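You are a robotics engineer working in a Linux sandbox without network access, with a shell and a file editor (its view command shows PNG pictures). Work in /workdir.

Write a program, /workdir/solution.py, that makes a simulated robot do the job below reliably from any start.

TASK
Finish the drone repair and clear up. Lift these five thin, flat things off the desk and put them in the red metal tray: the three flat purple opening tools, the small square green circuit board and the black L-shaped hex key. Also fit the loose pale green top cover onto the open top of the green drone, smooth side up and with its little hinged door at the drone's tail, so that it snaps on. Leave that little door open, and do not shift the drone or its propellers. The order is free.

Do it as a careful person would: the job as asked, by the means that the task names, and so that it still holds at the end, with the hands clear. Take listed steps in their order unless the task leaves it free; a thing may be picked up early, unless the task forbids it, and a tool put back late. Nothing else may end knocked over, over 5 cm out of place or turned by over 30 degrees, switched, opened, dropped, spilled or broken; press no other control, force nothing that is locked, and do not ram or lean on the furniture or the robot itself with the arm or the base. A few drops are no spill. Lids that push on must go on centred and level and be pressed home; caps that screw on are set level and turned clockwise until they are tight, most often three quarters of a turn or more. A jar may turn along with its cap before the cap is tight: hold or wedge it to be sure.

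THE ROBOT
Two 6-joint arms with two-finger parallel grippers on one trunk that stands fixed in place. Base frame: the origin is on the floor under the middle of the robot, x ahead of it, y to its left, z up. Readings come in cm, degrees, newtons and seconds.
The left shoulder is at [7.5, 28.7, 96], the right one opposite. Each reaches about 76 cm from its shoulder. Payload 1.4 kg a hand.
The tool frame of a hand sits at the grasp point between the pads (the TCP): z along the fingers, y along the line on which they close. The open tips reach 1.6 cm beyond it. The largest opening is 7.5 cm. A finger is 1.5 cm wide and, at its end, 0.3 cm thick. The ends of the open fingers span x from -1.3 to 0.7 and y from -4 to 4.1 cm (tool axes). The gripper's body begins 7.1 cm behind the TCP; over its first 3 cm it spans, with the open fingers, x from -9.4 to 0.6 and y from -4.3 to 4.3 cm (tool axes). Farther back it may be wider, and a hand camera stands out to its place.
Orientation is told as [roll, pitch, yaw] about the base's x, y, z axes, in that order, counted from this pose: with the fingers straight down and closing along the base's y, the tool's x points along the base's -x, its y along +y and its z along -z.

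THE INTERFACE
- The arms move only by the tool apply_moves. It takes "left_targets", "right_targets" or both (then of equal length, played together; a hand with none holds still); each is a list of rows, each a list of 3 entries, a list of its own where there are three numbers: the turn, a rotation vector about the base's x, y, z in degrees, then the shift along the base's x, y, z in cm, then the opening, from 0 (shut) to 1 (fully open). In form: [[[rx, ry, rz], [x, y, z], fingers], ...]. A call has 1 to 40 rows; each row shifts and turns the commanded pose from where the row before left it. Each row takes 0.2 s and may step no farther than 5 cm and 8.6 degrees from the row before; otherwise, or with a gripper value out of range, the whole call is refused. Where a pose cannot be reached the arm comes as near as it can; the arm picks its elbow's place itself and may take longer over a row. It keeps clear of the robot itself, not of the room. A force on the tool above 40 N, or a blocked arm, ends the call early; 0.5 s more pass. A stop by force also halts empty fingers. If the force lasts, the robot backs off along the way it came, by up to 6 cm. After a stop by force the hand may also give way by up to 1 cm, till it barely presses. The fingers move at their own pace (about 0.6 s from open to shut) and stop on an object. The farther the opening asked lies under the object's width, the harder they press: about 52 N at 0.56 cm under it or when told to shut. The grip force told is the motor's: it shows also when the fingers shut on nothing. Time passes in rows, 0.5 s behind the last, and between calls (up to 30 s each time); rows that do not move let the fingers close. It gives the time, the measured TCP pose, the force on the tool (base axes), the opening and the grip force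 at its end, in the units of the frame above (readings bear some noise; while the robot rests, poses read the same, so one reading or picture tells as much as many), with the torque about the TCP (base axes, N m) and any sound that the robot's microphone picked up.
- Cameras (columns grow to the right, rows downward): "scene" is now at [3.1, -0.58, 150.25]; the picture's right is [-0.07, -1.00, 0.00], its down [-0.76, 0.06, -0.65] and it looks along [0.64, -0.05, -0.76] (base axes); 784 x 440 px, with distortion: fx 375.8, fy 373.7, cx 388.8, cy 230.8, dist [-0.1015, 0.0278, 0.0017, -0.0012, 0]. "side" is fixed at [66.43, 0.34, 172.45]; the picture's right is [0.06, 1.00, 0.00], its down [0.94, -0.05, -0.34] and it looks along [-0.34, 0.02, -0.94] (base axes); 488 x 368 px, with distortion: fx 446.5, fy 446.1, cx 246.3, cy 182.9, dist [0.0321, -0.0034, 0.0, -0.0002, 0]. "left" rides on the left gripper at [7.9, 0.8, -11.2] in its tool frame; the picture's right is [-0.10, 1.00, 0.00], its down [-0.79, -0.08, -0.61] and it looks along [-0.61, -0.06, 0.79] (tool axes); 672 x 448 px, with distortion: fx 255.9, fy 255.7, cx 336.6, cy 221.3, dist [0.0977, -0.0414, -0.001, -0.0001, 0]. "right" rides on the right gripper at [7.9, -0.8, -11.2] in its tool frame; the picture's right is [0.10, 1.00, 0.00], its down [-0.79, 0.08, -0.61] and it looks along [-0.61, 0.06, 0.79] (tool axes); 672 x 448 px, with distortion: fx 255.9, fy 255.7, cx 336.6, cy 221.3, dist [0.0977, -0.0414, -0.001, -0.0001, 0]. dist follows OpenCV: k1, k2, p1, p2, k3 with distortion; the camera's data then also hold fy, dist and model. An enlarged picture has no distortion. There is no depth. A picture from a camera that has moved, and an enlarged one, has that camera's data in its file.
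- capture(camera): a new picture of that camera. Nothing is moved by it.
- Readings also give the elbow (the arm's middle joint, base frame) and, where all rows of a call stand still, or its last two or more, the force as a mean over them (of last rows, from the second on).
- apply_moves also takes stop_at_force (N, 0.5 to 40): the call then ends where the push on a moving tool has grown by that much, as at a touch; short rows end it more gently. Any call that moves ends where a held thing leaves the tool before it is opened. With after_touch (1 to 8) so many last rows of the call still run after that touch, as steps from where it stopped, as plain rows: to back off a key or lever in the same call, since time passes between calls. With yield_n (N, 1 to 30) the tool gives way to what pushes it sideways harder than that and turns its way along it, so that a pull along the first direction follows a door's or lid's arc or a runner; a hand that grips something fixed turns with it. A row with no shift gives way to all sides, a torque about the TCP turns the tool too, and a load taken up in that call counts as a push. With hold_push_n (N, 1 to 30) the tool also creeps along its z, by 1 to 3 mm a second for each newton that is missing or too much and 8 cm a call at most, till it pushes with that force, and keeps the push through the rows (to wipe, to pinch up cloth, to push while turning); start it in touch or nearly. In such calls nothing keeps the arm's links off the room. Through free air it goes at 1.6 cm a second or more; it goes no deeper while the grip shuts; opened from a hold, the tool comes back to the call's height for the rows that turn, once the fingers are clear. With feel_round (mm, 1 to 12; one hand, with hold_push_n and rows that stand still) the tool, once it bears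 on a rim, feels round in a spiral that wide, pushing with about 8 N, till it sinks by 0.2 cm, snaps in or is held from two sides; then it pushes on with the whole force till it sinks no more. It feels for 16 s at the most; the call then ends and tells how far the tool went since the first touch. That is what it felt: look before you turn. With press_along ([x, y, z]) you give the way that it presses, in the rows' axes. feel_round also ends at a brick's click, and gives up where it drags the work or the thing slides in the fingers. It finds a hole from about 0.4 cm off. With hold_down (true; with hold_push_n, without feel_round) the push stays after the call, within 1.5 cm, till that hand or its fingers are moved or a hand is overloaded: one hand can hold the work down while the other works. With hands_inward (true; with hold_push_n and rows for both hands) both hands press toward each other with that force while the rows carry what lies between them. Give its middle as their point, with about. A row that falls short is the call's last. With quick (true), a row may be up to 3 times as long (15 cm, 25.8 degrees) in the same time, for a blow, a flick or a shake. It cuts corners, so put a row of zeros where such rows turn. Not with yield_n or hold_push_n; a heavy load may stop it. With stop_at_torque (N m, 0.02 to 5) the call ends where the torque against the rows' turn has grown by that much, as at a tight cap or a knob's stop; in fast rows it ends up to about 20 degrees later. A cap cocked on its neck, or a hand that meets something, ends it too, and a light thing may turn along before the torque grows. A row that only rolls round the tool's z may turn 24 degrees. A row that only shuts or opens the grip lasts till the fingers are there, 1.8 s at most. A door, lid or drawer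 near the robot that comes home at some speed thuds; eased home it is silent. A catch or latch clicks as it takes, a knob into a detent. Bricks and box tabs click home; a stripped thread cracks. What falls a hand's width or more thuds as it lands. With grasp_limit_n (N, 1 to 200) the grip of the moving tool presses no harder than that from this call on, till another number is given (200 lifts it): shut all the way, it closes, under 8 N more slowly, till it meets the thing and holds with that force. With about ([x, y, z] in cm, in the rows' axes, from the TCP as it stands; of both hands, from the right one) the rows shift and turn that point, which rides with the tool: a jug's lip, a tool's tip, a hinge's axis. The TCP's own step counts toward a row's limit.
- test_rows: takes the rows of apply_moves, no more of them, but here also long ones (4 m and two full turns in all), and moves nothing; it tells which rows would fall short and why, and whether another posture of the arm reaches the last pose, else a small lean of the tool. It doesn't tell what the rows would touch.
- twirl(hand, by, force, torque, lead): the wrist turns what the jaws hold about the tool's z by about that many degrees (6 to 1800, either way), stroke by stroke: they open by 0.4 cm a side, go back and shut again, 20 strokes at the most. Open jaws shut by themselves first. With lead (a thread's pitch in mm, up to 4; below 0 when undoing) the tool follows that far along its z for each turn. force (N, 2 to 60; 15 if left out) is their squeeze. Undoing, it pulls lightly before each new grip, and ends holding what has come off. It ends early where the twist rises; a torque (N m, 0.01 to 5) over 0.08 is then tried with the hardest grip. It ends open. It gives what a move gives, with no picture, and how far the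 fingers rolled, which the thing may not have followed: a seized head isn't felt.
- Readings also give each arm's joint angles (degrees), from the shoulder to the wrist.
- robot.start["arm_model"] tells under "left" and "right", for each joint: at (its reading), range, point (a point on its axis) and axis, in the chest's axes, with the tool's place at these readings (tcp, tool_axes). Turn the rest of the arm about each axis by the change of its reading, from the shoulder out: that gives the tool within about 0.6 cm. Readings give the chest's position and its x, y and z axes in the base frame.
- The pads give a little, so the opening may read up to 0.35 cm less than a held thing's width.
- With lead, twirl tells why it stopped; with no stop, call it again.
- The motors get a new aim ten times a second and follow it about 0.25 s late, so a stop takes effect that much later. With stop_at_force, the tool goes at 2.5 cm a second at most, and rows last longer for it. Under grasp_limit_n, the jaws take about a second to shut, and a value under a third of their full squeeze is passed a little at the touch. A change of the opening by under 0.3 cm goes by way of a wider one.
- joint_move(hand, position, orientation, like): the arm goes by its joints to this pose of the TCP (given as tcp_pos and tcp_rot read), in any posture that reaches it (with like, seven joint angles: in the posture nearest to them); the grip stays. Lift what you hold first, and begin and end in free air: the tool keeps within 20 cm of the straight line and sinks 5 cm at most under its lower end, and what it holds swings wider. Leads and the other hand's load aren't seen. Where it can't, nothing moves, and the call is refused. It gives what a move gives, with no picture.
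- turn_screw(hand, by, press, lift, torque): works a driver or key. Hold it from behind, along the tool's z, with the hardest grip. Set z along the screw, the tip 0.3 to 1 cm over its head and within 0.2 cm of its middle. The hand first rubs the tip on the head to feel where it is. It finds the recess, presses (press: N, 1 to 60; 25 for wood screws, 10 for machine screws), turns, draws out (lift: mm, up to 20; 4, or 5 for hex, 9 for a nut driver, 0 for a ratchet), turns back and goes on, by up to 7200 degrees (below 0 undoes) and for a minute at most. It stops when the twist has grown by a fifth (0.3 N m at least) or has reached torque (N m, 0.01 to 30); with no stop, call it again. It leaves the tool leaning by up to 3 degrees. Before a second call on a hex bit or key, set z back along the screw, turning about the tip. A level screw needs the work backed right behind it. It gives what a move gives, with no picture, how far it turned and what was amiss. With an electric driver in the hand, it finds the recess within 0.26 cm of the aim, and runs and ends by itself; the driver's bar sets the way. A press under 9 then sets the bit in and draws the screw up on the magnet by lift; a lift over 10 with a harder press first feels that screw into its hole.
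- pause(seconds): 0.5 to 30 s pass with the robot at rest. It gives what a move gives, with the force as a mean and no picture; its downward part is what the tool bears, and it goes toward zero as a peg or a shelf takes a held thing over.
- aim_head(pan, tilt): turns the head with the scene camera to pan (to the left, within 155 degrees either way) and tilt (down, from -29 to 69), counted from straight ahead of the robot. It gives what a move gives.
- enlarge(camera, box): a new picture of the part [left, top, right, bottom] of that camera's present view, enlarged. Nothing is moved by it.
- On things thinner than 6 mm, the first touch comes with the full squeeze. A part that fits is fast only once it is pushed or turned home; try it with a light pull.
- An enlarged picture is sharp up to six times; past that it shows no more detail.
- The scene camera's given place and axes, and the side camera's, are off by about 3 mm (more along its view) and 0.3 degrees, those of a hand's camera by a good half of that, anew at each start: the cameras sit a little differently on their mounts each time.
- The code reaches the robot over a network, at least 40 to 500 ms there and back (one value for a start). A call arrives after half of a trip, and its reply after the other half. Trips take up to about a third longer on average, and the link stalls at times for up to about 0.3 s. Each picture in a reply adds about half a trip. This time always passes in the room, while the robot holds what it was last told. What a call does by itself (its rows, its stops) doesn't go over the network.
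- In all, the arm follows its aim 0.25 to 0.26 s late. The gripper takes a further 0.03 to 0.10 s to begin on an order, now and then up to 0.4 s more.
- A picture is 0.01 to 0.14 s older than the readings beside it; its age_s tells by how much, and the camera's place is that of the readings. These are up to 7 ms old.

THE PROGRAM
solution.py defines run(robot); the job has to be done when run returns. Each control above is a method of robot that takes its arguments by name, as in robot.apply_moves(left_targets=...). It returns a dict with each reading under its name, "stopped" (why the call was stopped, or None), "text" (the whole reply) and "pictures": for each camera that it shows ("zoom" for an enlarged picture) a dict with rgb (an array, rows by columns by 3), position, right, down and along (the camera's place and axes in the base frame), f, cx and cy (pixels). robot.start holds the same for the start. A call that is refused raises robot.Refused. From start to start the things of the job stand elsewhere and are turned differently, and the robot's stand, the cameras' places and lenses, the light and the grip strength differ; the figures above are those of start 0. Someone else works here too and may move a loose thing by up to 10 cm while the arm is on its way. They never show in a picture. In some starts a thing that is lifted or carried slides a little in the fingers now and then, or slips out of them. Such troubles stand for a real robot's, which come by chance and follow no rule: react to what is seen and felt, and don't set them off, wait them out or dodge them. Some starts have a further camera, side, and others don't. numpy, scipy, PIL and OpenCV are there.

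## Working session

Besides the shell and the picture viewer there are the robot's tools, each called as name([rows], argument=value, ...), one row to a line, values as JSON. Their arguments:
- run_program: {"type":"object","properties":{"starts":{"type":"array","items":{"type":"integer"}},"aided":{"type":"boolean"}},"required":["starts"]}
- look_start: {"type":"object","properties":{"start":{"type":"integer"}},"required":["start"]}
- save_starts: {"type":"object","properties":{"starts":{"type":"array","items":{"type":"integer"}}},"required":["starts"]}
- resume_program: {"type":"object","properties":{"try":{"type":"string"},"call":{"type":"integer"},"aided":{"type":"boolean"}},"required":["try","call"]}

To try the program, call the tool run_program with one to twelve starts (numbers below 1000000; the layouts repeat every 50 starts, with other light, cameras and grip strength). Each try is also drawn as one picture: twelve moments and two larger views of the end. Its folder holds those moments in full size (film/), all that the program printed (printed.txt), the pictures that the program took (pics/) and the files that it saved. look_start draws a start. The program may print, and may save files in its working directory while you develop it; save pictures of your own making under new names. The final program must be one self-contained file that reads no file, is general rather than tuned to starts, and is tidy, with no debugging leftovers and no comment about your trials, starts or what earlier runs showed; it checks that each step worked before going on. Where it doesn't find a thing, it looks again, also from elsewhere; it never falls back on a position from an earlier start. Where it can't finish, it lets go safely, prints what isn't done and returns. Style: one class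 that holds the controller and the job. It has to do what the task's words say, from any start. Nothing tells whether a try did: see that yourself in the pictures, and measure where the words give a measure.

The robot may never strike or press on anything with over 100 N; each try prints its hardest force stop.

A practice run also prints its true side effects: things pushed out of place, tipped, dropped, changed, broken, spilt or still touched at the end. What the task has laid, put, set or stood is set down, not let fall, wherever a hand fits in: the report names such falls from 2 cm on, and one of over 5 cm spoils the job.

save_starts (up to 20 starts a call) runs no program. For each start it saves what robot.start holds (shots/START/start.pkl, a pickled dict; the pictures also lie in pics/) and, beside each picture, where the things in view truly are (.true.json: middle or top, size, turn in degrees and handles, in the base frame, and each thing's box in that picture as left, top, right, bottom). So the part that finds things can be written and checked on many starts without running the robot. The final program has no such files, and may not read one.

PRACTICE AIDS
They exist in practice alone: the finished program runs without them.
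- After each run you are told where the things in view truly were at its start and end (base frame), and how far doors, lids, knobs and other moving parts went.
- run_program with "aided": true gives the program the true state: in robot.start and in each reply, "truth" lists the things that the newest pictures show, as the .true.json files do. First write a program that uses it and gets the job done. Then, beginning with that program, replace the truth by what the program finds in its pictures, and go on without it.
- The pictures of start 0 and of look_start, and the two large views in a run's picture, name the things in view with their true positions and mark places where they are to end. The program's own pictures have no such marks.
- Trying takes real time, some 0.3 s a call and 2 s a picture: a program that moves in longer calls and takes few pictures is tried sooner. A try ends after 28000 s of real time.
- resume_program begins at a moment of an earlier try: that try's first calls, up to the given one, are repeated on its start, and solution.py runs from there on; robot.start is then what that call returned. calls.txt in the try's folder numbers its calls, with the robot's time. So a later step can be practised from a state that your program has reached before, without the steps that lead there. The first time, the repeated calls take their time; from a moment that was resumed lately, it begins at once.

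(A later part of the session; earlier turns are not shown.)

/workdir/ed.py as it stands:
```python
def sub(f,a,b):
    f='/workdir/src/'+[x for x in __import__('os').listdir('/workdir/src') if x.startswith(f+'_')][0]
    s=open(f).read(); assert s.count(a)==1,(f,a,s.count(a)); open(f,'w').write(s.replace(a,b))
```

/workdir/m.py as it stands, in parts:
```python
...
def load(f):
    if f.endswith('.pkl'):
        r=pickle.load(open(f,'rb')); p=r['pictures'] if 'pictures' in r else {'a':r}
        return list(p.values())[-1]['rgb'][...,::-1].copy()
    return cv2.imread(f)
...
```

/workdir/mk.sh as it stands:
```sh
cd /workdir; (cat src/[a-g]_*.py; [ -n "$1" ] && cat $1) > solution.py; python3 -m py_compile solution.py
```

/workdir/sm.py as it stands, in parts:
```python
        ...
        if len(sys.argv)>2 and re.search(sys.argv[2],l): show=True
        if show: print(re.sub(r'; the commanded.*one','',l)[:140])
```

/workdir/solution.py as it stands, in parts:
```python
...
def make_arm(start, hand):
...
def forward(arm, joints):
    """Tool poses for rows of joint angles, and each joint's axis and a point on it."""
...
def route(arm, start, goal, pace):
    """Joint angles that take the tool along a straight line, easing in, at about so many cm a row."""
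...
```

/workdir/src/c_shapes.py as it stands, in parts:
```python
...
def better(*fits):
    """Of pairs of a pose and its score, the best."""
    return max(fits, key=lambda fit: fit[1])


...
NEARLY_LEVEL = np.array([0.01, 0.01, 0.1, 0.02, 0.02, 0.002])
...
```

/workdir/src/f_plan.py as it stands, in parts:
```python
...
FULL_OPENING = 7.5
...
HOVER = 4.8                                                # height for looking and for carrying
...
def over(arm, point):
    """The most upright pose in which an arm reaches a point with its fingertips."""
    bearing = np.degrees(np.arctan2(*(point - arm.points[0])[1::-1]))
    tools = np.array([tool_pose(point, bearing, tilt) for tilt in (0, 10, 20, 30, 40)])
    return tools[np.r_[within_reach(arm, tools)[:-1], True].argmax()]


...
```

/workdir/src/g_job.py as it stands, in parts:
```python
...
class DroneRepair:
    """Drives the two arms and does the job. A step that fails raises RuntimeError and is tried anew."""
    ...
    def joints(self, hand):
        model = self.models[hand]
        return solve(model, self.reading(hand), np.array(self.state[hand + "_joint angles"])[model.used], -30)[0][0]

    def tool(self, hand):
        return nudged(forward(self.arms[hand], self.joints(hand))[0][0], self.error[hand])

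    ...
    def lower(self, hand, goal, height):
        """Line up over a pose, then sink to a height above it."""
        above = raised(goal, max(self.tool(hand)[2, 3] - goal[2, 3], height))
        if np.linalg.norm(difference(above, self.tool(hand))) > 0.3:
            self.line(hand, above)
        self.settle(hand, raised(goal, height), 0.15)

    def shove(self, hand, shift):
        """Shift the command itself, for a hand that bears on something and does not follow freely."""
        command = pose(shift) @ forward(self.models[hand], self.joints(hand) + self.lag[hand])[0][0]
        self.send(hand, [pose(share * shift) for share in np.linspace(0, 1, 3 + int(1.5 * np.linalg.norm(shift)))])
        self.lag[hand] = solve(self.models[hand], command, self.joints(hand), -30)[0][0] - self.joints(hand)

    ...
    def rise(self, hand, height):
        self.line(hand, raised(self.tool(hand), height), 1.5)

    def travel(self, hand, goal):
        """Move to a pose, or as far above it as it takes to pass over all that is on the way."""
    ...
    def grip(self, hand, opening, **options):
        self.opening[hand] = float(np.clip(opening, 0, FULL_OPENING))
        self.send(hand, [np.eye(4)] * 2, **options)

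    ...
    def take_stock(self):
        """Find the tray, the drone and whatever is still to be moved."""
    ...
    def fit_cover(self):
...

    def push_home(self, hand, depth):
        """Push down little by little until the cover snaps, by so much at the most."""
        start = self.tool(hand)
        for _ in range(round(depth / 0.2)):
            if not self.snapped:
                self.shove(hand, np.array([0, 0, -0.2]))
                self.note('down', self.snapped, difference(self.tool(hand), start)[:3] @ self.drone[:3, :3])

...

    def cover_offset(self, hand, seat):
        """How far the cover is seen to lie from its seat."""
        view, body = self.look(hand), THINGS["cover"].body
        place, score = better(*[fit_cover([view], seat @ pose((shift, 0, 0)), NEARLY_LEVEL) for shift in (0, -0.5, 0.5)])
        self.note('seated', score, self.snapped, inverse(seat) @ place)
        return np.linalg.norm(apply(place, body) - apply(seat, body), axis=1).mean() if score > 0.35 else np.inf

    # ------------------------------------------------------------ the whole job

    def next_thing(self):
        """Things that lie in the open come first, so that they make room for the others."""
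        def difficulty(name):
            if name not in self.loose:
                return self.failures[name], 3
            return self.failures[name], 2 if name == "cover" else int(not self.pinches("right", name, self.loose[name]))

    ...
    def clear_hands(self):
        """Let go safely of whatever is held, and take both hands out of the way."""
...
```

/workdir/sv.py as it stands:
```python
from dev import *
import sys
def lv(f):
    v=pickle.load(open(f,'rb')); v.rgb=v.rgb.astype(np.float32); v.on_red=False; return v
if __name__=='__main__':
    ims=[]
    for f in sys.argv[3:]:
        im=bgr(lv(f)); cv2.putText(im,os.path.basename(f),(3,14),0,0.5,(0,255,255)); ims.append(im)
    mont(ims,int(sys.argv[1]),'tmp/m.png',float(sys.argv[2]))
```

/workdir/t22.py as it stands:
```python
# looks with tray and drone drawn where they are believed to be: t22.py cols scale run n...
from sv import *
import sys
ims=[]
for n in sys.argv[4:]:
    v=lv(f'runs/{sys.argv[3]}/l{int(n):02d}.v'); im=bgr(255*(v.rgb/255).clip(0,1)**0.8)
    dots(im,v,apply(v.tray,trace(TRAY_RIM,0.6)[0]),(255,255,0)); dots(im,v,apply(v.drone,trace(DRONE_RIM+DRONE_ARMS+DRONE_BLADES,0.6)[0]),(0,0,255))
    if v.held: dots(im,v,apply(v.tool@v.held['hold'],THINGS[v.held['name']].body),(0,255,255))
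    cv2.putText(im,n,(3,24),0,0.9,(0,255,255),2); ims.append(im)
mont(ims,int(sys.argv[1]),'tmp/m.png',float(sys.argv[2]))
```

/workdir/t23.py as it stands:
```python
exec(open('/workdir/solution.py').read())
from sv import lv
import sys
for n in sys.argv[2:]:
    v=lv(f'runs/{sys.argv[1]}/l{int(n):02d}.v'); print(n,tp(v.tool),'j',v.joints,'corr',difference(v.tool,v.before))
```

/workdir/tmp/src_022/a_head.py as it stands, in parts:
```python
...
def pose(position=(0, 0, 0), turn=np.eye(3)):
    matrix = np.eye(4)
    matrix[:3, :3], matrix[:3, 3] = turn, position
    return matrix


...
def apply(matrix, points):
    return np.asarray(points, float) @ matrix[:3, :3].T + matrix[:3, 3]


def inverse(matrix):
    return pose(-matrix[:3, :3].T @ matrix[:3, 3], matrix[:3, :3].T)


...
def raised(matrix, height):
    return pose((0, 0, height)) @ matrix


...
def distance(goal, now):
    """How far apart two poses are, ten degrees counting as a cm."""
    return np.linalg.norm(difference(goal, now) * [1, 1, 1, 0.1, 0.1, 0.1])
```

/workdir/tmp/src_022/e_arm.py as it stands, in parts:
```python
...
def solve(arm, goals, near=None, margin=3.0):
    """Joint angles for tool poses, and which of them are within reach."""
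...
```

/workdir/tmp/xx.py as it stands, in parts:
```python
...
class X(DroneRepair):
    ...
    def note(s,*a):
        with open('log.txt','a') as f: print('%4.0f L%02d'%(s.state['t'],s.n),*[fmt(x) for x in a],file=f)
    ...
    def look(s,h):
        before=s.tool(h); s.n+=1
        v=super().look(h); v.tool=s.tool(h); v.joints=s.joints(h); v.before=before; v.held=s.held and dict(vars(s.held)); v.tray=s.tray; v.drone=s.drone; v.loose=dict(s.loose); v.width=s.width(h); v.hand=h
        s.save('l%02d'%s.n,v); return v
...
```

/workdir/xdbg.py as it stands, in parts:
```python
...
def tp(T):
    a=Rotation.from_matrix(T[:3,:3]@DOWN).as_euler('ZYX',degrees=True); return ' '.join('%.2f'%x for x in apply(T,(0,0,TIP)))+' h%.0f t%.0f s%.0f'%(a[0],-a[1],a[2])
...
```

```bash
cd /workdir && cut -c1-125 runs/025_start12/log.txt | sed 's/; the commanded.*//' | grep -v "stock \(drone\|cover\|board\|case\|hex\)" | awk '$1>60 && $1<215' | grep -v "hold\|touch" | head -40; python3 t22.py 3 0.66 025_start17 40 61 62 63 64 65; python3 t23.py 025_start17 61 62 63 64 65
```

```text
  61 L03 shut hex key 0.50 [42.63 -17.31 76.31 | 179.9 10.6 171.1]
  70 L06 tray 0.86 [-0.07 0.02 0.02 | -0.1 0.0 -0.0]
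  70 L06 berth 1.61 [47.26 2.17 77.53 | -180.0 20.0 -112.0]
  79 L07 tray 0.85 [0.01 -0.00 0.01 | -0.0 -0.1 0.0]
  91 L08 in tray hex key 0.89 [-0.09 1.49 -0.79 | 0.5 9.4 6.1]
  91 L08 plan pry tool right 57.24 -14.59 75.12 h131 t-15 s0 op4.8 cost 7.9/10.3 -> 47.02 3.81 75.82 h-75 t-15 s0
 100 L09 spot pry tool 0.96 [57.04 -14.19 75.00 | 0.0 0.0 86.3]
 110 L10 spot pry tool 1.00 [57.08 -14.12 75.00 | 0.0 0.0 85.9]
 121 L10 shut pry tool 0.78 [57.41 -14.08 76.10 | -179.9 -16.1 -48.6]
 140 L13 tray 0.16 [-0.14 0.45 0.00 | -0.0 0.0 -15.2]
 140 L13 SETBACK the tray is no longer where it was
 149 L13 EVENT None stopped in row 32 (right hand): the force on the tool passed its limit at 40 N (the readings are from aft
 155 L13 EVENT None stopped in row 3 (right hand): the force on the tool passed its limit at 40 N (the readings are from afte
 163 L13 stock tray 0.84 [48.97 5.37 74.99 | 0.1 -0.0 122.7]
 163 L13 stock wedge 0.97 [42.89 -7.46 75.00 | 0.0 0.0 -179.1]
 163 L13 stock pry tool 0.96 [42.08 -16.91 75.00 | 0.0 0.0 67.0]
 163 L13 plan wedge right 45.68 -7.42 75.22 h1 t30 s0 op3.5 cost 2.4/4.3 -> 50.59 6.09 76.65 h75 t40 s-0
 196 L14 spot wedge 1.03 [42.69 -7.50 75.00 | 0.0 0.0 -179.4]
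 206 L15 spot wedge 0.96 [42.67 -7.50 75.00 | 0.0 0.0 -180.0]
61 39.93 10.05 78.35 h-82 t30 s-0 j [ 24.95  28.28 114.52  19.86  66.74 -53.84] corr [-0.05 -0.08  0.07  0.02 -0.01 -0.13]
62 39.72 10.23 82.77 h-81 t29 s-1 j [ 24.93  22.67 110.71  29.87  66.96 -53.92] corr [-0.01 -0.   -0.05  0.06  0.19  0.04]
63 51.08 31.15 81.86 h-91 t23 s4 j [ -4.85  42.57  79.35  57.12  68.36 -96.01] corr [ 0.33 -0.26  0.15 -0.56 -0.35  0.07]
64 50.38 31.54 78.60 h-89 t22 s2 j [ -4.83  44.89  83.61  51.21  69.49 -95.07] corr [-0.01  0.1   0.24 -0.03 -0.1   0.26]
65 50.31 31.32 78.20 h-90 t23 s2 j [ -4.6   45.64  83.02  51.81  69.13 -96.05] corr [-0.03  0.09 -0.11 -0.16  0.12  0.15]
```

View /workdir/tmp/m.png

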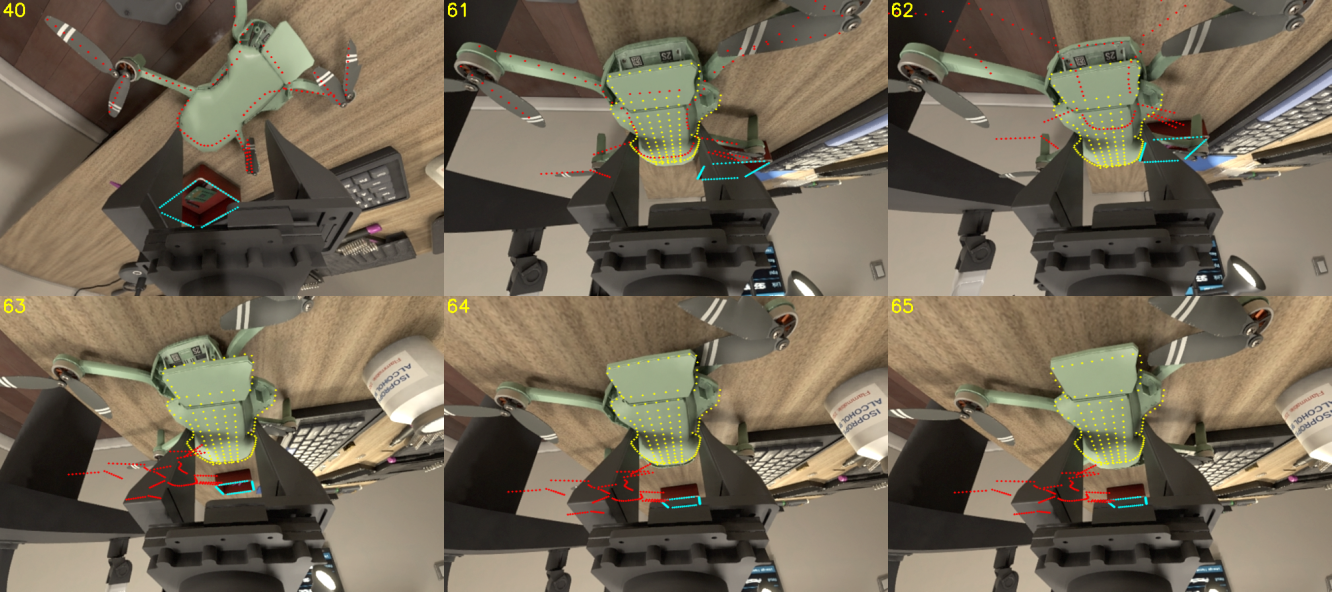

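```bash
cd /workdir
grep -h -E "seated|plan cover left [0-9]" runs/025_start{3,5,9,16,19}/log.txt | cut -c6-120; grep -E "L1[0-3] " runs/025_start12/log.txt | cut -c1-100;  python3 t23.py 025_start12 10 11 12 13; awk '$2>120 && $2<160' runs/025_start12/calls.txt | tr '\n' ';'; grep EVENT runs/025_start12/log.txt | sed 's/.*measured one//'
```

```text
L40 plan cover left 42.69 32.22 75.23 h-88 t30 s0 op7.2 cost 2.4/6.4 -> 41.89 11.82 78.50 h-12 t32 s-3
L47 seated 0.67 False [0.17 -0.14 -0.01 | 1.4 1.6 -0.3]
L48 seated 0.76 True [-0.00 -0.06 -0.00 | 0.1 -0.3 -0.2]
L41 plan cover left 47.59 31.08 75.00 h92 t-0 s0 op7.2 cost 1.0/5.0 -> 43.83 14.34 78.14 h-99 t-2 s1
L48 seated 0.65 True [0.07 -0.03 0.08 | -1.5 -0.9 0.3]
L38 plan cover left 50.04 39.50 75.22 h-90 t30 s0 op7.2 cost 2.4/6.4 -> 50.51 15.82 78.50 h-73 t32 s-2
L45 seated 0.74 False [-0.09 0.05 0.15 | 1.0 1.6 1.0]
L46 seated 0.80 True [-0.04 0.03 0.16 | 0.7 -1.2 1.0]
L41 plan cover left 42.98 38.01 75.27 h-90 t30 s-0 op7.2 cost 2.4/6.4 -> 40.60 12.67 78.48 h-60 t32 s-1
L48 seated 0.63 False [-0.08 0.15 0.11 | -1.1 0.7 1.7]
L49 seated 0.79 True [-0.05 0.15 0.12 | -0.5 -0.2 1.8]
L39 plan cover left 42.71 26.88 75.22 h-88 t30 s-0 op7.2 cost 2.4/6.4 -> 45.42 12.14 78.43 h-1 t32 s-1
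L46 seated 0.72 False [-0.02 0.14 0.04 | -0.5 1.4 1.8]
L47 seated 0.77 True [0.00 0.13 0.15 | -0.7 -1.7 1.7]
 110 L10 spot pry tool 1.00 [57.08 -14.12 75.00 | 0.0 0.0 85.9]
 118 L10 touch pry tool [57.16 -14.18 76.07 | 179.8 -15.7 -48.7]
 121 L10 shut pry tool 0.78 [57.41 -14.08 76.10 | -179.9 -16.1 -48.6]
 121 L11 hold pry tool 0.88 [0.03 -0.23 -0.00 | 0.1 0.0 -3.5]
 125 L12 hold pry tool 0.87 [-0.00 -0.07 -0.00 | 0.0 0.0 -0.7]
 140 L13 hold pry tool 0.86 [-0.43 -0.20 0.00 | -0.0 -0.0 -5.3]
 140 L13 tray 0.16 [-0.14 0.45 0.00 | -0.0 0.0 -15.2]
 140 L13 SETBACK the tray is no longer where it was
 149 L13 EVENT None stopped in row 32 (right hand): the force on the tool passed its limit at 40 N (
 155 L13 EVENT None stopped in row 3 (right hand): the force on the tool passed its limit at 40 N (t
 163 L13 stock tray 0.84 [48.97 5.37 74.99 | 0.1 -0.0 122.7]
 163 L13 stock drone 1.00 [39.83 19.10 74.99 | -0.1 0.2 -4.4]
 163 L13 stock case opener 0.99 [53.38 -18.20 75.00 | 0.0 0.0 100.0]
 163 L13 stock wedge 0.97 [42.89 -7.46 75.00 | 0.0 0.0 -179.1]
 163 L13 stock board 0.97 [53.45 -32.43 75.00 | 0.0 0.0 70.5]
 163 L13 stock pry tool 0.96 [42.08 -16.91 75.00 | 0.0 0.0 67.0]
 163 L13 stock cover 0.69 [46.72 34.94 75.00 | -0.0 -0.1 -87.4]
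 163 L13 plan wedge right 45.68 -7.42 75.22 h1 t30 s0 op3.5 cost 2.4/4.3 -> 50.59 6.09 76.65 h75 t40
10 57.38 -14.64 76.87 h131 t-15 s0 j [  24.58   67.11   48.17   62.07  102.95 -104.64] corr [ 0.   -0.11 -0.1  -0.1   0.12 -0.03]
11 57.80 -14.46 74.69 h131 t-16 s-0 j [  24.96   69.85   48.53   58.46  103.96 -104.48] corr [ 0.1  -0.05  0.13 -0.01 -0.19 -0.05]
12 57.47 -14.33 79.57 h131 t-15 s-0 j [  24.87   65.78   44.7    66.66  103.   -104.59] corr [-0.11  0.02 -0.09  0.01  0.1   0.02]
13 47.57 3.28 81.22 h-75 t-15 s-0 j [ 28.66  62.58  46.96  68.32  73.62 106.68] corr [ 0.71 -0.48 -0.08 -0.07 -0.59 -0.31]
53 121.3 s apply_moves;54 121.7 s capture;55 125.0 s apply_moves;56 125.4 s capture;57 128.4 s apply_moves;58 137.4 s apply_moves;59 139.7 s apply_moves;60 140.1 s capture;61 149.1 s apply_moves;62 150.4 s apply_moves;63 151.9 s apply_moves;64 153.4 s apply_moves;65 154.9 s apply_moves;66 157.3 s apply_moves; 40.89 -19.15 75.25 h84 t-27 s17
 42.87 -18.45 75.20 h85 t-24 s14
 486 L47 EVENT snap None 40.92 18.90 79.44 h-18 t1 s-0
```

```bash
cd /workdir && grep "EVENT" runs/025_start7/log.txt | sed 's/stopped in.*measured one//' | head -3; cat > t34.py <<'E'
exec(open('/workdir/solution.py').read())
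import pickle
for n,a,b in ((7,[32.46,58.59,47.43,75.69,78.14,-108.2],[18.94,49.78,70.73,58.37,87.66,87.98]),(12,[24.87,65.78,44.7,66.66,103.,-104.59],[28.66,62.58,46.96,68.32,73.62,106.68])):
    arm=make_arm(pickle.load(open(f'shots/{n}/start.pkl','rb')),'right'); a=np.array(a)
    P=route(arm,a,forward(arm,np.array(b))[0][0],3.5); T=forward(arm,P)[0]
    print(n); [print('  ',tp(t),p[2].round(1)) for t,p in zip(T[::3][:8],P[::3])]
E
sh mk.sh xdbg.py; python3 t34.py
```

```text
 162 L18 EVENT None  54.42 -24.40 75.53 h85 t10 s-1
 231 L23 EVENT None  47.62 -9.96 80.36 h1 t0 s-0
 414 L42 EVENT snap None 42.00 12.26 79.76 h-26 t0 s-0
7
   48.64 -3.58 82.52 h131 t12 s-0 44.3
   45.79 -6.26 79.71 h101 t7 s11 40.5
   42.06 -9.21 77.74 h74 t-6 s18 40.5
   40.47 -10.56 77.27 h48 t-16 s14 40.5
   42.18 -10.11 77.56 h22 t-15 s6 40.5
   46.05 -8.86 79.19 h-1 t-7 s3 40.5
   48.50 -8.44 80.85 h-21 t-3 s4 46.0
   48.48 -8.99 80.67 h-38 t-3 s3 55.4
12
   56.86 -14.55 79.13 h121 t-12 s-0 40.5
   48.08 -16.05 74.76 h97 t-13 s12 40.5
   41.86 -16.40 73.67 h73 t-22 s15 40.5
   39.73 -14.60 73.65 h46 t-25 s7 40.5
   38.57 -12.40 73.90 h20 t-26 s-0 40.5
   37.94 -10.17 73.73 h-4 t-26 s-8 40.5
   38.44 -7.71 74.61 h-25 t-23 s-14 40.5
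   40.90 -4.65 75.96 h-41 t-17 s-13 40.5
```

```bash
cd /workdir && python3 - <<'E'
from ed import sub
sub('e','''def solve(arm, goals, near=None, margin=3.0):
    """Joint angles for tool poses, and which of them are within reach."""
    goals = np.reshape(goals, (-1, 4, 4))
''','''def solve(arm, goals, near=None, margin=3.0, lever=20):
    """Joint angles for tool poses, and which of them are within reach. Turns count as arcs of the lever."""
    goals = np.reshape(goals, (-1, 4, 4))
    low, high = (arm.range + (margin, -margin)).T
''')
sub('e','''        error = np.c_[goals[busy, :3, 3] - tools[:, :3, 3], 20 * turn]
        rates = np.concatenate([np.cross(axes, tools[:, None, :3, 3] - points), 20 * axes], 2)
        step = np.linalg.solve(rates @ rates.transpose(0, 2, 1) + np.eye(6), rates @ error[..., None])[..., 0]
        joints[busy] = np.clip(joints[busy] + np.degrees(step).clip(-20, 20), *(arm.range + (margin, -margin)).T)
''','''        error = np.c_[goals[busy, :3, 3] - tools[:, :3, 3], lever * turn]
        rates = np.concatenate([np.cross(axes, tools[:, None, :3, 3] - points), lever * axes], 2)
        for _ in range(2):                                 # the second time without joints that stand at a stop
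            step = np.linalg.solve(rates @ rates.transpose(0, 2, 1) + np.eye(6), rates @ error[..., None])[..., 0]
            rates[np.where(step > 0, joints[busy] >= high, joints[busy] <= low)] = 0
        joints[busy] = np.clip(joints[busy] + np.degrees(step).clip(-20, 20), low, high)
''')
sub('e','''    """Joint angles that take the tool along a straight line, easing in, at about so many cm a row."""
''','''    """Joint angles that take the tool along a straight line at about so many cm a row, leaning it if need be."""
''')
sub('e','''    shares = np.sin(np.linspace(0, np.pi / 2, count + 1)[1:, None])
''','''    shares = np.sin(np.r_[0.3, 1:count + 1][:, None] / count * np.pi / 2)
''')
sub('e','''    return solve(arm, tools, joints, 0.5)[0]''','''    joints = solve(arm, tools, joints, 0.5, 6)[0]
    if np.linalg.norm((forward(arm, joints)[0] - tools)[:, :3, 3], axis=1).max() > 1:
        raise RuntimeError("the way leads out of the arm's reach")
    return joints''')
E
sh mk.sh xdbg.py; python3 t34.py
```

```text
7
   48.64 -3.36 82.59 h138 t12 s-2 46.6
   48.62 -4.19 82.30 h111 t10 s2 40.5
   48.60 -5.10 81.97 h83 t9 s3 40.5
   48.58 -5.97 81.67 h56 t7 s5 40.5
   48.56 -6.80 81.39 h30 t5 s7 40.5
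   48.53 -7.56 81.14 h6 t1 s6 40.5
   48.51 -8.24 80.92 h-14 t-3 s4 42.3
   48.49 -8.82 80.73 h-32 t-3 s3 52.6
12
   57.84 -14.77 79.80 h126 t-13 s-0 43.1
   56.69 -12.67 80.03 h103 t-8 s-8 40.5
   55.44 -10.37 80.28 h79 t2 s-11 40.5
   54.22 -8.15 80.54 h54 t10 s-8 40.5
   53.06 -6.04 80.79 h28 t14 s1 40.5
   51.97 -4.07 81.03 h4 t10 s9 40.5
   50.97 -2.29 81.25 h-16 t3 s13 40.5
   50.09 -0.71 81.45 h-33 t-5 s12 40.5
```

```bash
cd /workdir && python3 - <<'E'
from ed import sub
s=open('src/g_job.py').read()
a=s.index('    def push_home('); b=s.index('    # ------------------------------------------------------------ the whole job')
s=s[:a]+'''    def push_home(self, hand, depth, shift=None):
        """Push down little by little until the cover snaps, by so much at the most; and rub it along, if told to."""
        start = self.tool(hand)[:3, 3]
        for _ in range(round(depth / 0.2)):
            rest = np.zeros(3) if shift is None else (start + shift - self.tool(hand)[:3, 3]) * (1, 1, 0)
            if not self.snapped:
                self.shove(hand, np.clip(0.7 * rest, -0.25, 0.25) - (0, 0, 0.2))
                self.note('down', self.snapped, (self.tool(hand)[:3, 3] - start) @ self.drone[:3, :3])

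    def press_cover(self, hand):
        """Whether the cover is fast in its seat; if it only lies there, it is first pressed home from above."""
        seat, middle = self.drone @ SEAT, (-0.3, 0, 1.2)
        self.travel(hand, over(self.arms[hand], apply(raised(seat, HOVER - 1), middle)))
        for _ in range(3):
            place = self.cover_on_drone(hand)
            shift = (apply(seat, middle) - apply(place, middle)) * (1, 1, 0)
            if self.snapped or np.linalg.norm(shift) > 1.5:
                break
            self.grip(hand, 1.5)
            self.lower(hand, over(self.arms[hand], apply(seat, middle) - shift), 0.5)
            self.push_home(hand, 0.8)
            self.push_home(hand, 1.6, shift)
            self.rise(hand, HOVER - 1)
            self.grip(hand, FULL_OPENING)
        self.seated = self.snapped and distance(seat, self.cover_on_drone(hand)) < 1.2
        return self.seated

    def cover_on_drone(self, hand):
        """Where the cover is seen to lie on the drone."""
        view, seat = self.look(hand), self.drone @ SEAT
        place, score = better(*[fit_cover([view], seat @ pose(shift), NEARLY_LEVEL)
                                for shift in ((0, 0, 0), (0.5, 0, 0), (-0.5, 0, 0), (0, 0.5, 0), (0, -0.5, 0))])
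        self.note('seated', score, self.snapped, inverse(seat) @ place)
        if score < 0.35:
            raise RuntimeError("the cover is not seen on the drone")
        return place

'''+s[b:]
open('src/g_job.py','w').write(s)
E
cat > x13.py <<'E'

def run(robot):
    global SEAT
    s=X(robot); s.take_stock()
    x=s.drone[0,3]
    offs={45:(0.55,0),39:(0,0.3),42:(-0.55,0),50:(0,-0.55),44:(0.4,0.4),40:(-0.4,-0.4)}
    off=offs[min(offs,key=lambda k:abs(k-x+0.3))]; print('offset',off)
    true=SEAT; SEAT=pose((*off,0))@true
    def pc(hand):
        global SEAT
        SEAT=true
        return DroneRepair.press_cover(s,hand)
    s.press_cover=pc
    ph=s.push_home
    s.push_home=lambda h,d,sh=None: None if s.held else ph(h,d,sh)
    try: s.fit_cover()
    except RuntimeError as e: print('Setback',e)
    s.clear_hands(); print('snapped',s.snapped)
E
cat xdbg.py x13.py > tmp/xx.py; sh mk.sh tmp/xx.py; python3 -c "import solution"
```

```text
(no output)
```

run_program(starts=[17,19,3,9])

```text
start 17: the program ran to its end; ended at 171 s after 84 calls; force stops 0; side effects: none; picture: runs/027_start17/film.png
truly, at the start (base frame, cm): hex key middle [39.0, -23.0, 75.2], turned 90.0 degrees; red battery tray top [52.2, -6.9, 75.2], turned 8.0 degrees; wide opening wedge middle [43.7, -16.0, 75.2], turned 90.0 degrees; pry tool middle [55.4, -16.9, 75.2], turned -94.0 degrees; steel case opener middle [41.0, -34.3, 75.2], turned 173.0 degrees; spare motor board middle [49.5, -32.7, 75.1], turned -149.0 degrees; camera drone middle [39.2, 9.5, 77.0], turned -176.0 degrees; front right second propeller blade middle [28.0, 3.4, 80.1], turned to -0.0 degrees (shut 0.0, open 360.0); front right first propeller blade middle [31.8, 1.8,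 80.1], turned to -0.0 degrees (shut 0.0, open 360.0); front right motor middle [31.0, 4.2, 79.5], turned to 0.0 degrees (shut 0.0, open 360.0); front right drone arm middle [32.4, 4.9, 78.1], turned to 0.0 degrees (shut 0.0, open 100.0); rear right first propeller blade middle [29.5, 14.1, 78.0], turned to 0.0 degrees (shut 0.0, open 360.0); rear right second propeller blade middle [26.0, 16.7, 78.0], turned to -0.0 degrees (shut 0.0, open 360.0); rear right motor middle [29.3, 16.8, 77.4], turned to 0.0 degrees (shut 0.0, open 360.0); rear right drone arm middle [31.5, 15.8, 76.5], turned to 0.0 degrees (shut 0.0, open 100.0); drone camera middle [40.2, 3.1, 77.1], turned to 0.0 degrees (shut 0.0, open -85.0)
truly, at the end (base frame, cm): hex key middle [39.0, -23.0, 75.2], turned 90.0 degrees; red battery tray top [52.2, -6.9, 75.2], turned 8.0 degrees; wide opening wedge middle [43.7, -16.0, 75.2], turned 90.0 degrees; pry tool middle [55.4, -16.9, 75.2], turned -94.0 degrees; steel case opener middle [41.0, -34.3, 75.2], turned 173.0 degrees; spare motor board middle [49.5, -32.7, 75.1], turned -149.0 degrees; camera drone middle [39.2, 9.5, 77.0], turned -176.0 degrees; rear right second propeller blade middle [26.0, 16.8, 78.0], turned to -0.7 degrees (shut 0.0, open 360.0); rear right motor middle [29.3, 16.9, 77.4], turned to 0.0 degrees (shut 0.0, open 360.0); rear right first propeller blade middle [29.5, 14.2, 78.0], turned to 0.1 degrees (shut 0.0, open 360.0); rear right drone arm middle [31.5, 15.8, 76.5], turned to 0.0 degrees (shut 0.0, open 100.0); battery door middle [38.7, 15.7, 79.5], turned to 0.1 degrees (shut 75.0, open 0.0); chipped propeller blade middle [44.5, 20.0, 78.1], turned to -0.4 degrees (shut 0.0, open 360.0); rear left first propeller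 blade middle [44.8, 18.1, 78.0], turned to -0.6 degrees (shut 0.0, open 360.0); screw of the chipped propeller blade middle [47.0, 19.2, 78.2], turned -180.0 degrees; rear left motor middle [47.3, 19.1, 77.4], turned to -0.2 degrees (shut 0.0, open 360.0)
truly, parts that move: front right second propeller blade turns from 0 (shut) to 360 (open) degrees: -0 at the start, -0 to -0 on the way, -0 at the end; front right first propeller blade turns from 0 (shut) to 360 (open) degrees: -0 at the start, -0 to 0.7 on the way, 0.7 at the end; front right motor turns from 0 (shut) to 360 (open) degrees: 0 at the start, 0 to 0.1 on the way, 0.1 at the end; front right drone arm turns from 0 (shut) to 100 (open) degrees: 0 at the start, 0 to 0.1 on the way, 0.1 at the end; rear right first propeller blade turns from 0 (shut) to 360 (open) degrees: 0 at the start, 0 to 0.1 on the way, 0.1 at the end; rear right second propeller blade turns from 0 (shut) to 360 (open) degrees: -0 at the start, -0.7 to -0 on the way, -0.7 at the end; rear right motor turns from 0 (shut) to 360 (open) degrees: 0 at the start, 0 to 0 on the way, 0 at the end; rear right drone arm turns from 0 (shut) to 100 (open) degrees: 0 at the start, 0 to 0 on the way, 0 at the end
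offset (0, 0.3)
snapped True

start 19: the program ran to its end; ended at 328 s after 148 calls; force stops 0; side effects: none; picture: runs/027_start19/film.png
truly, at the start (base frame, cm): hex key middle [35.9, -27.7, 75.2], turned -4.0 degrees; red battery tray top [44.5, -3.8, 75.2], turned 13.0 degrees; wide opening wedge middle [36.7, -17.2, 75.2], turned 132.0 degrees; pry tool middle [45.8, -19.2, 75.2], turned 13.0 degrees; steel case opener middle [32.6, -35.5, 75.2], turned 38.0 degrees; spare motor board middle [48.4, -27.2, 75.1], turned -90.0 degrees; camera drone middle [45.5, 11.5, 77.0], turned -94.0 degrees; rear right second propeller blade middle [36.4, -0.5, 78.0], turned to -0.1 degrees (shut 0.0, open 360.0); rear right motor middle [36.8, 2.8, 77.4], turned to 0.3 degrees (shut 0.0, open 360.0); rear right first propeller blade middle [39.5, 2.8, 78.0], turned to 4.8 degrees (shut 0.0, open 360.0); rear right drone arm middle [38.2, 4.8, 76.5], turned to 0.0 degrees (shut 0.0, open 100.0); chipped propeller blade middle [35.9, 18.2, 78.1], turned to -0.0 degrees (shut 0.0, open 360.0); rear left first propeller blade middle [37.9, 18.3, 78.0], turned to 0.0 degrees (shut 0.0, open 360.0); red battery tray middle [44.5, -3.8, 76.7], turned 13.0 degrees; front right motor middle [49.5, 2.7, 79.5], turned to 0.0 degrees (shut 0.0, open 360.0); front right second propeller blade middle [49.9, -0.5, 80.1], turned to -0.0 degrees (shut 0.0, open 360.0)
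truly, at the end (base frame, cm): hex key middle [35.9, -27.7, 75.2], turned -4.0 degrees; red battery tray top [44.5, -3.8, 75.2], turned 13.0 degrees; wide opening wedge middle [36.7, -17.2, 75.2], turned 132.0 degrees; pry tool middle [45.8, -19.2, 75.2], turned 13.0 degrees; steel case opener middle [32.6, -35.5, 75.2], turned 38.0 degrees; spare motor board middle [48.4, -27.2, 75.1], turned -90.0 degrees; camera drone middle [45.5, 11.5, 77.0], turned -94.0 degrees; drone top cover middle [42.4, 38.9, 75.6], turned 156.0 degrees; battery door middle [45.0, 45.4, 76.5], turned to 0.1 degrees (shut 75.0, open 0.0); chipped propeller blade middle [35.9, 18.2, 78.1], turned to -0.0 degrees (shut 0.0, open 360.0); rear left first propeller blade middle [37.9, 18.3, 78.0], turned to 0.0 degrees (shut 0.0, open 360.0); rear left drone arm middle [38.5, 19.0, 76.5], turned to 0.0 degrees (shut 0.0, open 100.0); front left first propeller blade middle [48.8, 18.6, 80.0], turned to 0.0 degrees (shut 0.0, open 360.0); front left second propeller blade middle [48.6, 17.6, 80.2], turned to 0.0 degrees (shut 0.0, open 360.0)
truly, parts that move: rear right second propeller blade turns from 0 (shut) to 360 (open) degrees: -0.1 at the start, -0.1 to -0.1 on the way, -0.1 at the end; rear right motor turns from 0 (shut) to 360 (open) degrees: 0.3 at the start, 0.3 to 0.3 on the way, 0.3 at the end; rear right first propeller blade turns from 0 (shut) to 360 (open) degrees: 4.8 at the start, 4.8 to 4.8 on the way, 4.8 at the end; rear right drone arm turns from 0 (shut) to 100 (open) degrees: 0 at the start, 0 to 0 on the way, 0 at the end; chipped propeller blade turns from 0 (shut) to 360 (open) degrees: -0 at the start, -0 to -0 on the way, -0 at the end; rear left first propeller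 blade turns from 0 (shut) to 360 (open) degrees: 0 at the start, 0 to 0 on the way, 0 at the end; front right motor turns from 0 (shut) to 360 (open) degrees: 0 at the start, 0 to 0 on the way, 0 at the end; front right second propeller blade turns from 0 (shut) to 360 (open) degrees: -0 at the start, -0 to -0 on the way, -0 at the end
offset (0.55, 0)
Setback the cover could not be brought within the fingers
snapped False

start 3: the program ran to its end; ended at 178 s after 105 calls; force stops 0; side effects: none; picture: runs/027_start3/film.png
truly, at the start (base frame, cm): hex key middle [35.1, -22.3, 75.2], turned 62.0 degrees; red battery tray top [41.5, -2.8, 75.2], turned 90.0 degrees; wide opening wedge middle [38.7, -11.0, 75.2], turned 90.0 degrees; pry tool middle [45.9, -13.9, 75.2], turned -85.0 degrees; steel case opener middle [48.7, -24.5, 75.2], turned -115.0 degrees; spare motor board middle [45.6, -31.7, 75.1], turned -141.0 degrees; camera drone middle [42.0, 10.8, 77.1], turned -106.0 degrees; rear right second propeller blade middle [30.6, 1.0, 78.2], turned to -0.2 degrees (shut 0.0, open 360.0); rear right motor middle [31.7, 4.1, 77.5], turned to 0.5 degrees (shut 0.0, open 360.0); rear right first propeller blade middle [34.3, 3.6, 78.1], turned to 4.3 degrees (shut 0.0, open 360.0); rear right drone arm middle [33.4, 5.8, 76.6], turned to 0.0 degrees (shut 0.0, open 100.0); chipped propeller blade middle [34.0, 19.4, 78.0], turned to -0.0 degrees (shut 0.0, open 360.0); rear left first propeller blade middle [36.0, 19.1, 77.9], turned to 0.2 degrees (shut 0.0, open 360.0); front right motor middle [44.1, 1.4, 79.7], turned to 0.1 degrees (shut 0.0, open 360.0); front right second propeller blade middle [43.8, -1.7, 80.3],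 turned to -0.3 degrees (shut 0.0, open 360.0); front right drone arm middle [43.9, 2.9, 78.3], turned to 0.0 degrees (shut 0.0, open 100.0)
truly, at the end (base frame, cm): hex key middle [35.1, -22.3, 75.2], turned 62.0 degrees; red battery tray top [41.5, -2.8, 75.2], turned 90.0 degrees; wide opening wedge middle [38.7, -11.0, 75.2], turned 90.0 degrees; pry tool middle [45.9, -13.9, 75.2], turned -85.0 degrees; steel case opener middle [48.7, -24.5, 75.2], turned -115.0 degrees; spare motor board middle [45.6, -31.7, 75.1], turned -141.0 degrees; camera drone middle [42.2, 10.9, 77.1], turned -106.0 degrees; chipped propeller blade middle [34.2, 19.4, 78.0], turned to -0.1 degrees (shut 0.0, open 360.0); rear left first propeller blade middle [36.2, 19.1, 77.9], turned to 0.2 degrees (shut 0.0, open 360.0); rear left drone arm middle [36.8, 19.6, 76.5], turned to 0.0 degrees (shut 0.0, open 100.0); battery door middle [35.9, 12.5, 79.1], turned to 0.1 degrees (shut 75.0, open 0.0); front left first propeller blade middle [46.8, 17.2, 80.0], turned to 0.0 degrees (shut 0.0, open 360.0); screw of the front left first propeller blade middle [48.8, 19.0, 80.1], turned -109.0 degrees; front left second propeller blade middle [46.4, 16.3, 80.2], turned to 0.2 degrees (shut 0.0, open 360.0); front left motor middle [48.5, 18.6, 79.5], turned to -0.0 degrees (shut 0.0, open 360.0); screw of the front left second propeller blade middle [48.7, 18.0, 80.2], turned -109.0 degrees
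truly, parts that move: rear right second propeller blade turns from 0 (shut) to 360 (open) degrees: -0.2 at the start, -0.2 to -0.2 on the way, -0.2 at the end; rear right motor turns from 0 (shut) to 360 (open) degrees: 0.5 at the start, 0.5 to 0.5 on the way, 0.5 at the end; rear right first propeller blade turns from 0 (shut) to 360 (open) degrees: 4.3 at the start, 4.3 to 4.3 on the way, 4.3 at the end; rear right drone arm turns from 0 (shut) to 100 (open) degrees: 0 at the start, 0 to 0 on the way, 0 at the end; chipped propeller blade turns from 0 (shut) to 360 (open) degrees: -0 at the start, -0.1 to -0 on the way, -0.1 at the end; rear left first propeller blade turns from 0 (shut) to 360 (open) degrees: 0.2 at the start, 0.2 to 0.2 on the way, 0.2 at the end; front right motor turns from 0 (shut) to 360 (open) degrees: 0.1 at the start, 0.1 to 0.1 on the way, 0.1 at the end; front right second propeller blade turns from 0 (shut) to 360 (open) degrees: -0.3 at the start, -0.3 to -0.3 on the way, -0.3 at the end
offset (-0.55, 0)
Setback the cover has not snapped on
snapped False

start 9: the program ran to its end; ended at 207 s after 124 calls; force stops 0; side effects: none; picture: runs/027_start9/film.png
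truly, at the start (base frame, cm): hex key middle [48.1, -25.0, 75.2], turned -176.0 degrees; red battery tray top [55.2, -0.5, 75.2], turned 84.0 degrees; wide opening wedge middle [56.7, -11.6, 75.2], turned 68.0 degrees; pry tool middle [43.5, -16.9, 75.2], turned -91.0 degrees; steel case opener middle [58.0, -21.2, 75.2], turned -62.0 degrees; spare motor board middle [47.3, -38.4, 75.1], turned -80.0 degrees; camera drone middle [50.1, 15.1, 77.0], turned -166.0 degrees; front right second propeller blade middle [40.1, 7.2, 80.1], turned to -0.0 degrees (shut 0.0, open 360.0); front right motor middle [42.9, 8.5, 79.5], turned to 0.0 degrees (shut 0.0, open 360.0); front right first propeller blade middle [44.1, 6.2, 80.1], turned to -0.0 degrees (shut 0.0, open 360.0); rear right second propeller blade middle [35.9, 20.0, 78.0], turned to -0.0 degrees (shut 0.0, open 360.0); rear right first propeller blade middle [39.7, 18.0, 78.0], turned to 0.0 degrees (shut 0.0, open 360.0); front right drone arm middle [44.1, 9.4, 78.1], turned to 0.0 degrees (shut 0.0, open 100.0); rear right motor middle [39.1, 20.6, 77.4], turned to 0.0 degrees (shut 0.0, open 360.0); rear right drone arm middle [41.5, 20.0, 76.5], turned to 0.0 degrees (shut 0.0, open 100.0); drone camera middle [52.1, 8.9, 77.1], turned to 0.0 degrees (shut 0.0, open -85.0)
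truly, at the end (base frame, cm): hex key middle [48.1, -25.0, 75.2], turned -176.0 degrees; red battery tray top [55.2, -0.5, 75.2], turned 84.0 degrees; wide opening wedge middle [56.7, -11.6, 75.2], turned 68.0 degrees; pry tool middle [43.5, -16.9, 75.2], turned -91.0 degrees; steel case opener middle [58.0, -21.2, 75.2], turned -62.0 degrees; spare motor board middle [47.3, -38.4, 75.1], turned -80.0 degrees; camera drone middle [50.5, 15.0, 77.0], turned -165.0 degrees; rear right second propeller blade middle [36.2, 19.6, 78.0], turned to -0.1 degrees (shut 0.0, open 360.0); rear right first propeller blade middle [40.1, 17.7, 78.0], turned to -0.0 degrees (shut 0.0, open 360.0); rear right drone arm middle [41.8, 19.7, 76.5], turned to 0.0 degrees (shut 0.0, open 100.0); battery door middle [48.5, 20.7, 79.0], turned to 0.1 degrees (shut 75.0, open 0.0); chipped propeller blade middle [53.7, 26.3, 78.1], turned to -0.0 degrees (shut 0.0, open 360.0)
truly, parts that move: front right second propeller blade turns from 0 (shut) to 360 (open) degrees: -0 at the start, -0 to -0 on the way, -0 at the end; front right motor turns from 0 (shut) to 360 (open) degrees: 0 at the start, 0 to 0 on the way, 0 at the end; front right first propeller blade turns from 0 (shut) to 360 (open) degrees: -0 at the start, -0 to -0 on the way, -0 at the end; rear right second propeller blade turns from 0 (shut) to 360 (open) degrees: -0 at the start, -0.1 to -0 on the way, -0.1 at the end; rear right first propeller blade turns from 0 (shut) to 360 (open) degrees: 0 at the start, 0 to 0 on the way, -0 at the end; front right drone arm turns from 0 (shut) to 100 (open) degrees: 0 at the start, 0 to 0.1 on the way, 0.1 at the end; rear right motor turns from 0 (shut) to 360 (open) degrees: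 0 at the start, 0 to 0 on the way, 0 at the end; rear right drone arm turns from 0 (shut) to 100 (open) degrees: 0 at the start, 0 to 0 on the way, 0 at the end
offset (0, -0.55)
Setback the cover has not snapped on
snapped False
```

```bash
cd /workdir; for n in 17 3 9; do echo == $n; grep -E "seated|down" runs/027_start$n/log.txt | cut -c10-80 | awk '/seated/{print;k=0;next}{k++; if(k==4||k==8||k==12||/True/)print}'; done; echo == 19; grep -E "plan|drag|spot" runs/027_start19/log.txt | cut -c6-110 | head -24
```

```text
== 17
seated 0.60 False [-0.23 0.43 0.11 | -0.5 -3.1 0.6]
down False [-0.01  0.05 -0.4 ]
down False [ 0.24 -0.25 -0.02]
down False [ 0.35 -0.34 -0.07]
seated 0.83 True [-0.04 0.18 0.32 | 0.4 -2.4 1.5]
seated 0.76 True [-0.07 0.21 0.10 | 0.3 -0.6 1.8]
== 3
seated 0.74 False [-0.40 -0.14 -0.20 | -0.9 -2.1 0.7]
down False [-0.    0.03 -0.91]
down False [ 0.12  0.08 -0.11]
down False [ 0.33  0.17 -0.17]
seated 0.72 False [-0.14 -0.08 -0.21 | -0.8 -1.9 0.7]
down False [ 0.23 -0.03 -0.17]
down False [ 0.27  0.   -0.3 ]
down False [ 0.08  0.1  -0.76]
seated 0.73 False [-0.13 -0.07 -0.19 | -1.0 -2.2 0.9]
down False [ 0.1  -0.08 -0.45]
down False [ 0.39  0.05 -0.12]
down False [ 0.17  0.01 -0.63]
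== 9
seated 0.81 False [0.10 -0.61 -0.13 | 0.8 -2.0 1.2]
down False [ 0.11  0.08 -0.14]
down False [-0.06  0.38 -0.1 ]
down False [-0.02  0.62 -0.19]
seated 0.80 False [0.36 -0.13 -0.11 | 0.5 -2.3 1.8]
down False [ 0.15  0.22 -0.05]
down False [-0.12  0.21 -0.19]
down False [-0.2   0.23 -0.24]
seated 0.83 False [0.38 -0.17 -0.14 | 0.4 -2.4 1.4]
down False [0.13 0.23 0.  ]
down False [-0.15  0.11 -0.11]
down False [-0.21  0.21 -0.18]
== 19
L02 plan cover left SLIDE 42.71 26.94 76.29 h-88 t-0 s0 by [0.69 3.94 0.  ]
L03 spot cover 0.85 [42.34 25.39 74.93 | -0.0 -0.2 -87.9]
L04 spot cover 0.87 [42.35 25.40 74.94 | -0.4 -0.2 -87.7]
L04 drag [0.69 3.94 0.  ] [1.24 3.73 0.  ] 42.42 27.10 75.97 h-88 t-0 s-1 -> 43.72 30.81 76.01 h-88 t0 s1
L05 spot cover 0.94 [43.56 28.88 74.93 | -0.4 -0.1 -89.1]
L05 plan cover left SLIDE 43.94 30.40 76.23 h1 t-0 s0 by [0.43 2.46 0.  ]
L06 spot cover 0.94 [43.61 28.88 74.93 | 0.3 0.0 -88.8]
L07 spot cover 0.97 [43.62 28.87 74.99 | 1.5 -0.6 -89.0]
L07 drag [0.43 2.46 0.  ] [0.49 2.41 0.  ] 43.86 30.35 75.93 h1 t-0 s0 -> 44.34 32.69 75.96 h2 t-1 s-3 la
L08 spot cover 0.90 [43.37 30.39 74.98 | 0.0 -0.0 -102.2]
L08 plan cover left SLIDE 44.09 31.79 76.28 h78 t-0 s0 by [1.25 2.17 0.  ]
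L09 spot cover 0.91 [43.34 30.44 74.90 | 0.2 0.3 -102.6]
L10 spot cover 0.87 [43.33 30.43 74.89 | 0.4 0.6 -102.5]
L10 drag [1.25 2.17 0.  ] [1.34 2.22 0.  ] 44.04 31.70 75.99 h78 t-0 s-0 -> 45.36 33.86 75.99 h77 t-3 s0 
L11 spot cover 0.92 [44.77 32.30 74.86 | 0.2 0.1 -103.5]
L11 plan cover left SLIDE 45.44 33.36 76.23 h-103 t10 s0 by [-0.43  2.46  0.  ]
L12 spot cover 0.90 [44.73 32.21 74.88 | -0.5 -0.1 -103.5]
L13 spot cover 0.86 [44.76 32.25 74.94 | -0.4 -0.4 -103.4]
L13 drag [-0.43  2.46  0.  ] [0.09 2.56 0.  ] 45.72 33.49 76.15 h-103 t10 s0 -> 45.85 35.97 76.26 h-104 t
L14 spot cover 0.88 [44.96 34.38 74.96 | -0.3 -0.4 -104.2]
L14 plan cover left SLIDE 46.04 35.67 76.30 h-14 t10 s-0 by [-0.43  2.46  0.  ]
L15 spot cover 0.96 [45.02 34.37 75.04 | 2.5 -0.5 -103.9]
L16 spot cover 0.92 [45.00 34.34 75.09 | 2.6 -1.9 -104.4]
L16 drag [-0.43  2.46  0.  ] [-0.01  2.18  0.  ] 46.27 35.72 76.17 h-14 t10 s0 -> 46.31 37.77 76.29 h-14 
```

```bash
cd /workdir
python3 - <<'E'
import json,glob
f=glob.glob('/workdir/shots/17/pics/*scene*.true.json')+glob.glob('/workdir/shots/17/**/*scene*.true.json',recursive=True)
d=json.load(open(f[0])); d=d if isinstance(d,list) else list(d.values())[0]
for t in d:
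    if t['name'] in('drone top cover','battery door','camera drone'): print(t)
print([t['name'] for t in d if 'screw' not in t['name'] and 'key' not in t['name'] and 'blade' not in t['name']][:40])
E
sed -n 30,40p xbase.py
```

```text
Traceback (most recent call last):
  File "<stdin>", line 4, in <module>
TypeError: 'float' object is not iterable
```

```bash
cd /workdir && python3 - <<'E'
import json,glob
f=glob.glob('/workdir/shots/17/**/*scene*.true.json',recursive=True)
d=json.load(open(f[0])); print(list(d))
for t in [v for v in d.values() if isinstance(v,list) and v and isinstance(v[0],dict)][0]:
    if t['name'] in('drone top cover','battery door','camera drone'): print(t)
E
grep -n "truth" x[0-9]*.py | head -8 | cut -c1-220
```

```text
['time_s', 'things']
{'name': 'camera drone', 'centre': [39.2, 9.5, 77.0], 'size': [7.1, 14.0, 4.0], 'yaw': -176.0, 'tilt': 0, 'foot_top_z': [75.0, 79.0], 'box': [350, 220, 417, 245]}
x3.py:3:    D=np.array(b.truth['camera drone']['centre'])
x3.py:5:    C=np.array(b.truth['drone top cover']['centre']); print(b.truth['drone top cover'],b.truth.get('battery door'))
x3.py:19:    pickle.dump(b.truth,open('truth.pkl','wb'))
x4.py:11:    D=np.array(b.truth['camera drone']['centre'])
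x4.py:13:    C=np.array(b.truth['drone top cover']['centre']) if 'drone top cover' in b.truth else D+[0,20,0]
x4.py:15:    t=b.truth['red battery tray']
x4.py:17:    pickle.dump(b.truth,open('truth.pkl','wb'))
x6.py:31:    s.truth('scene',whole,D[:3,3]+[0,0,3],('camera drone','drone top cover','battery door'))
```

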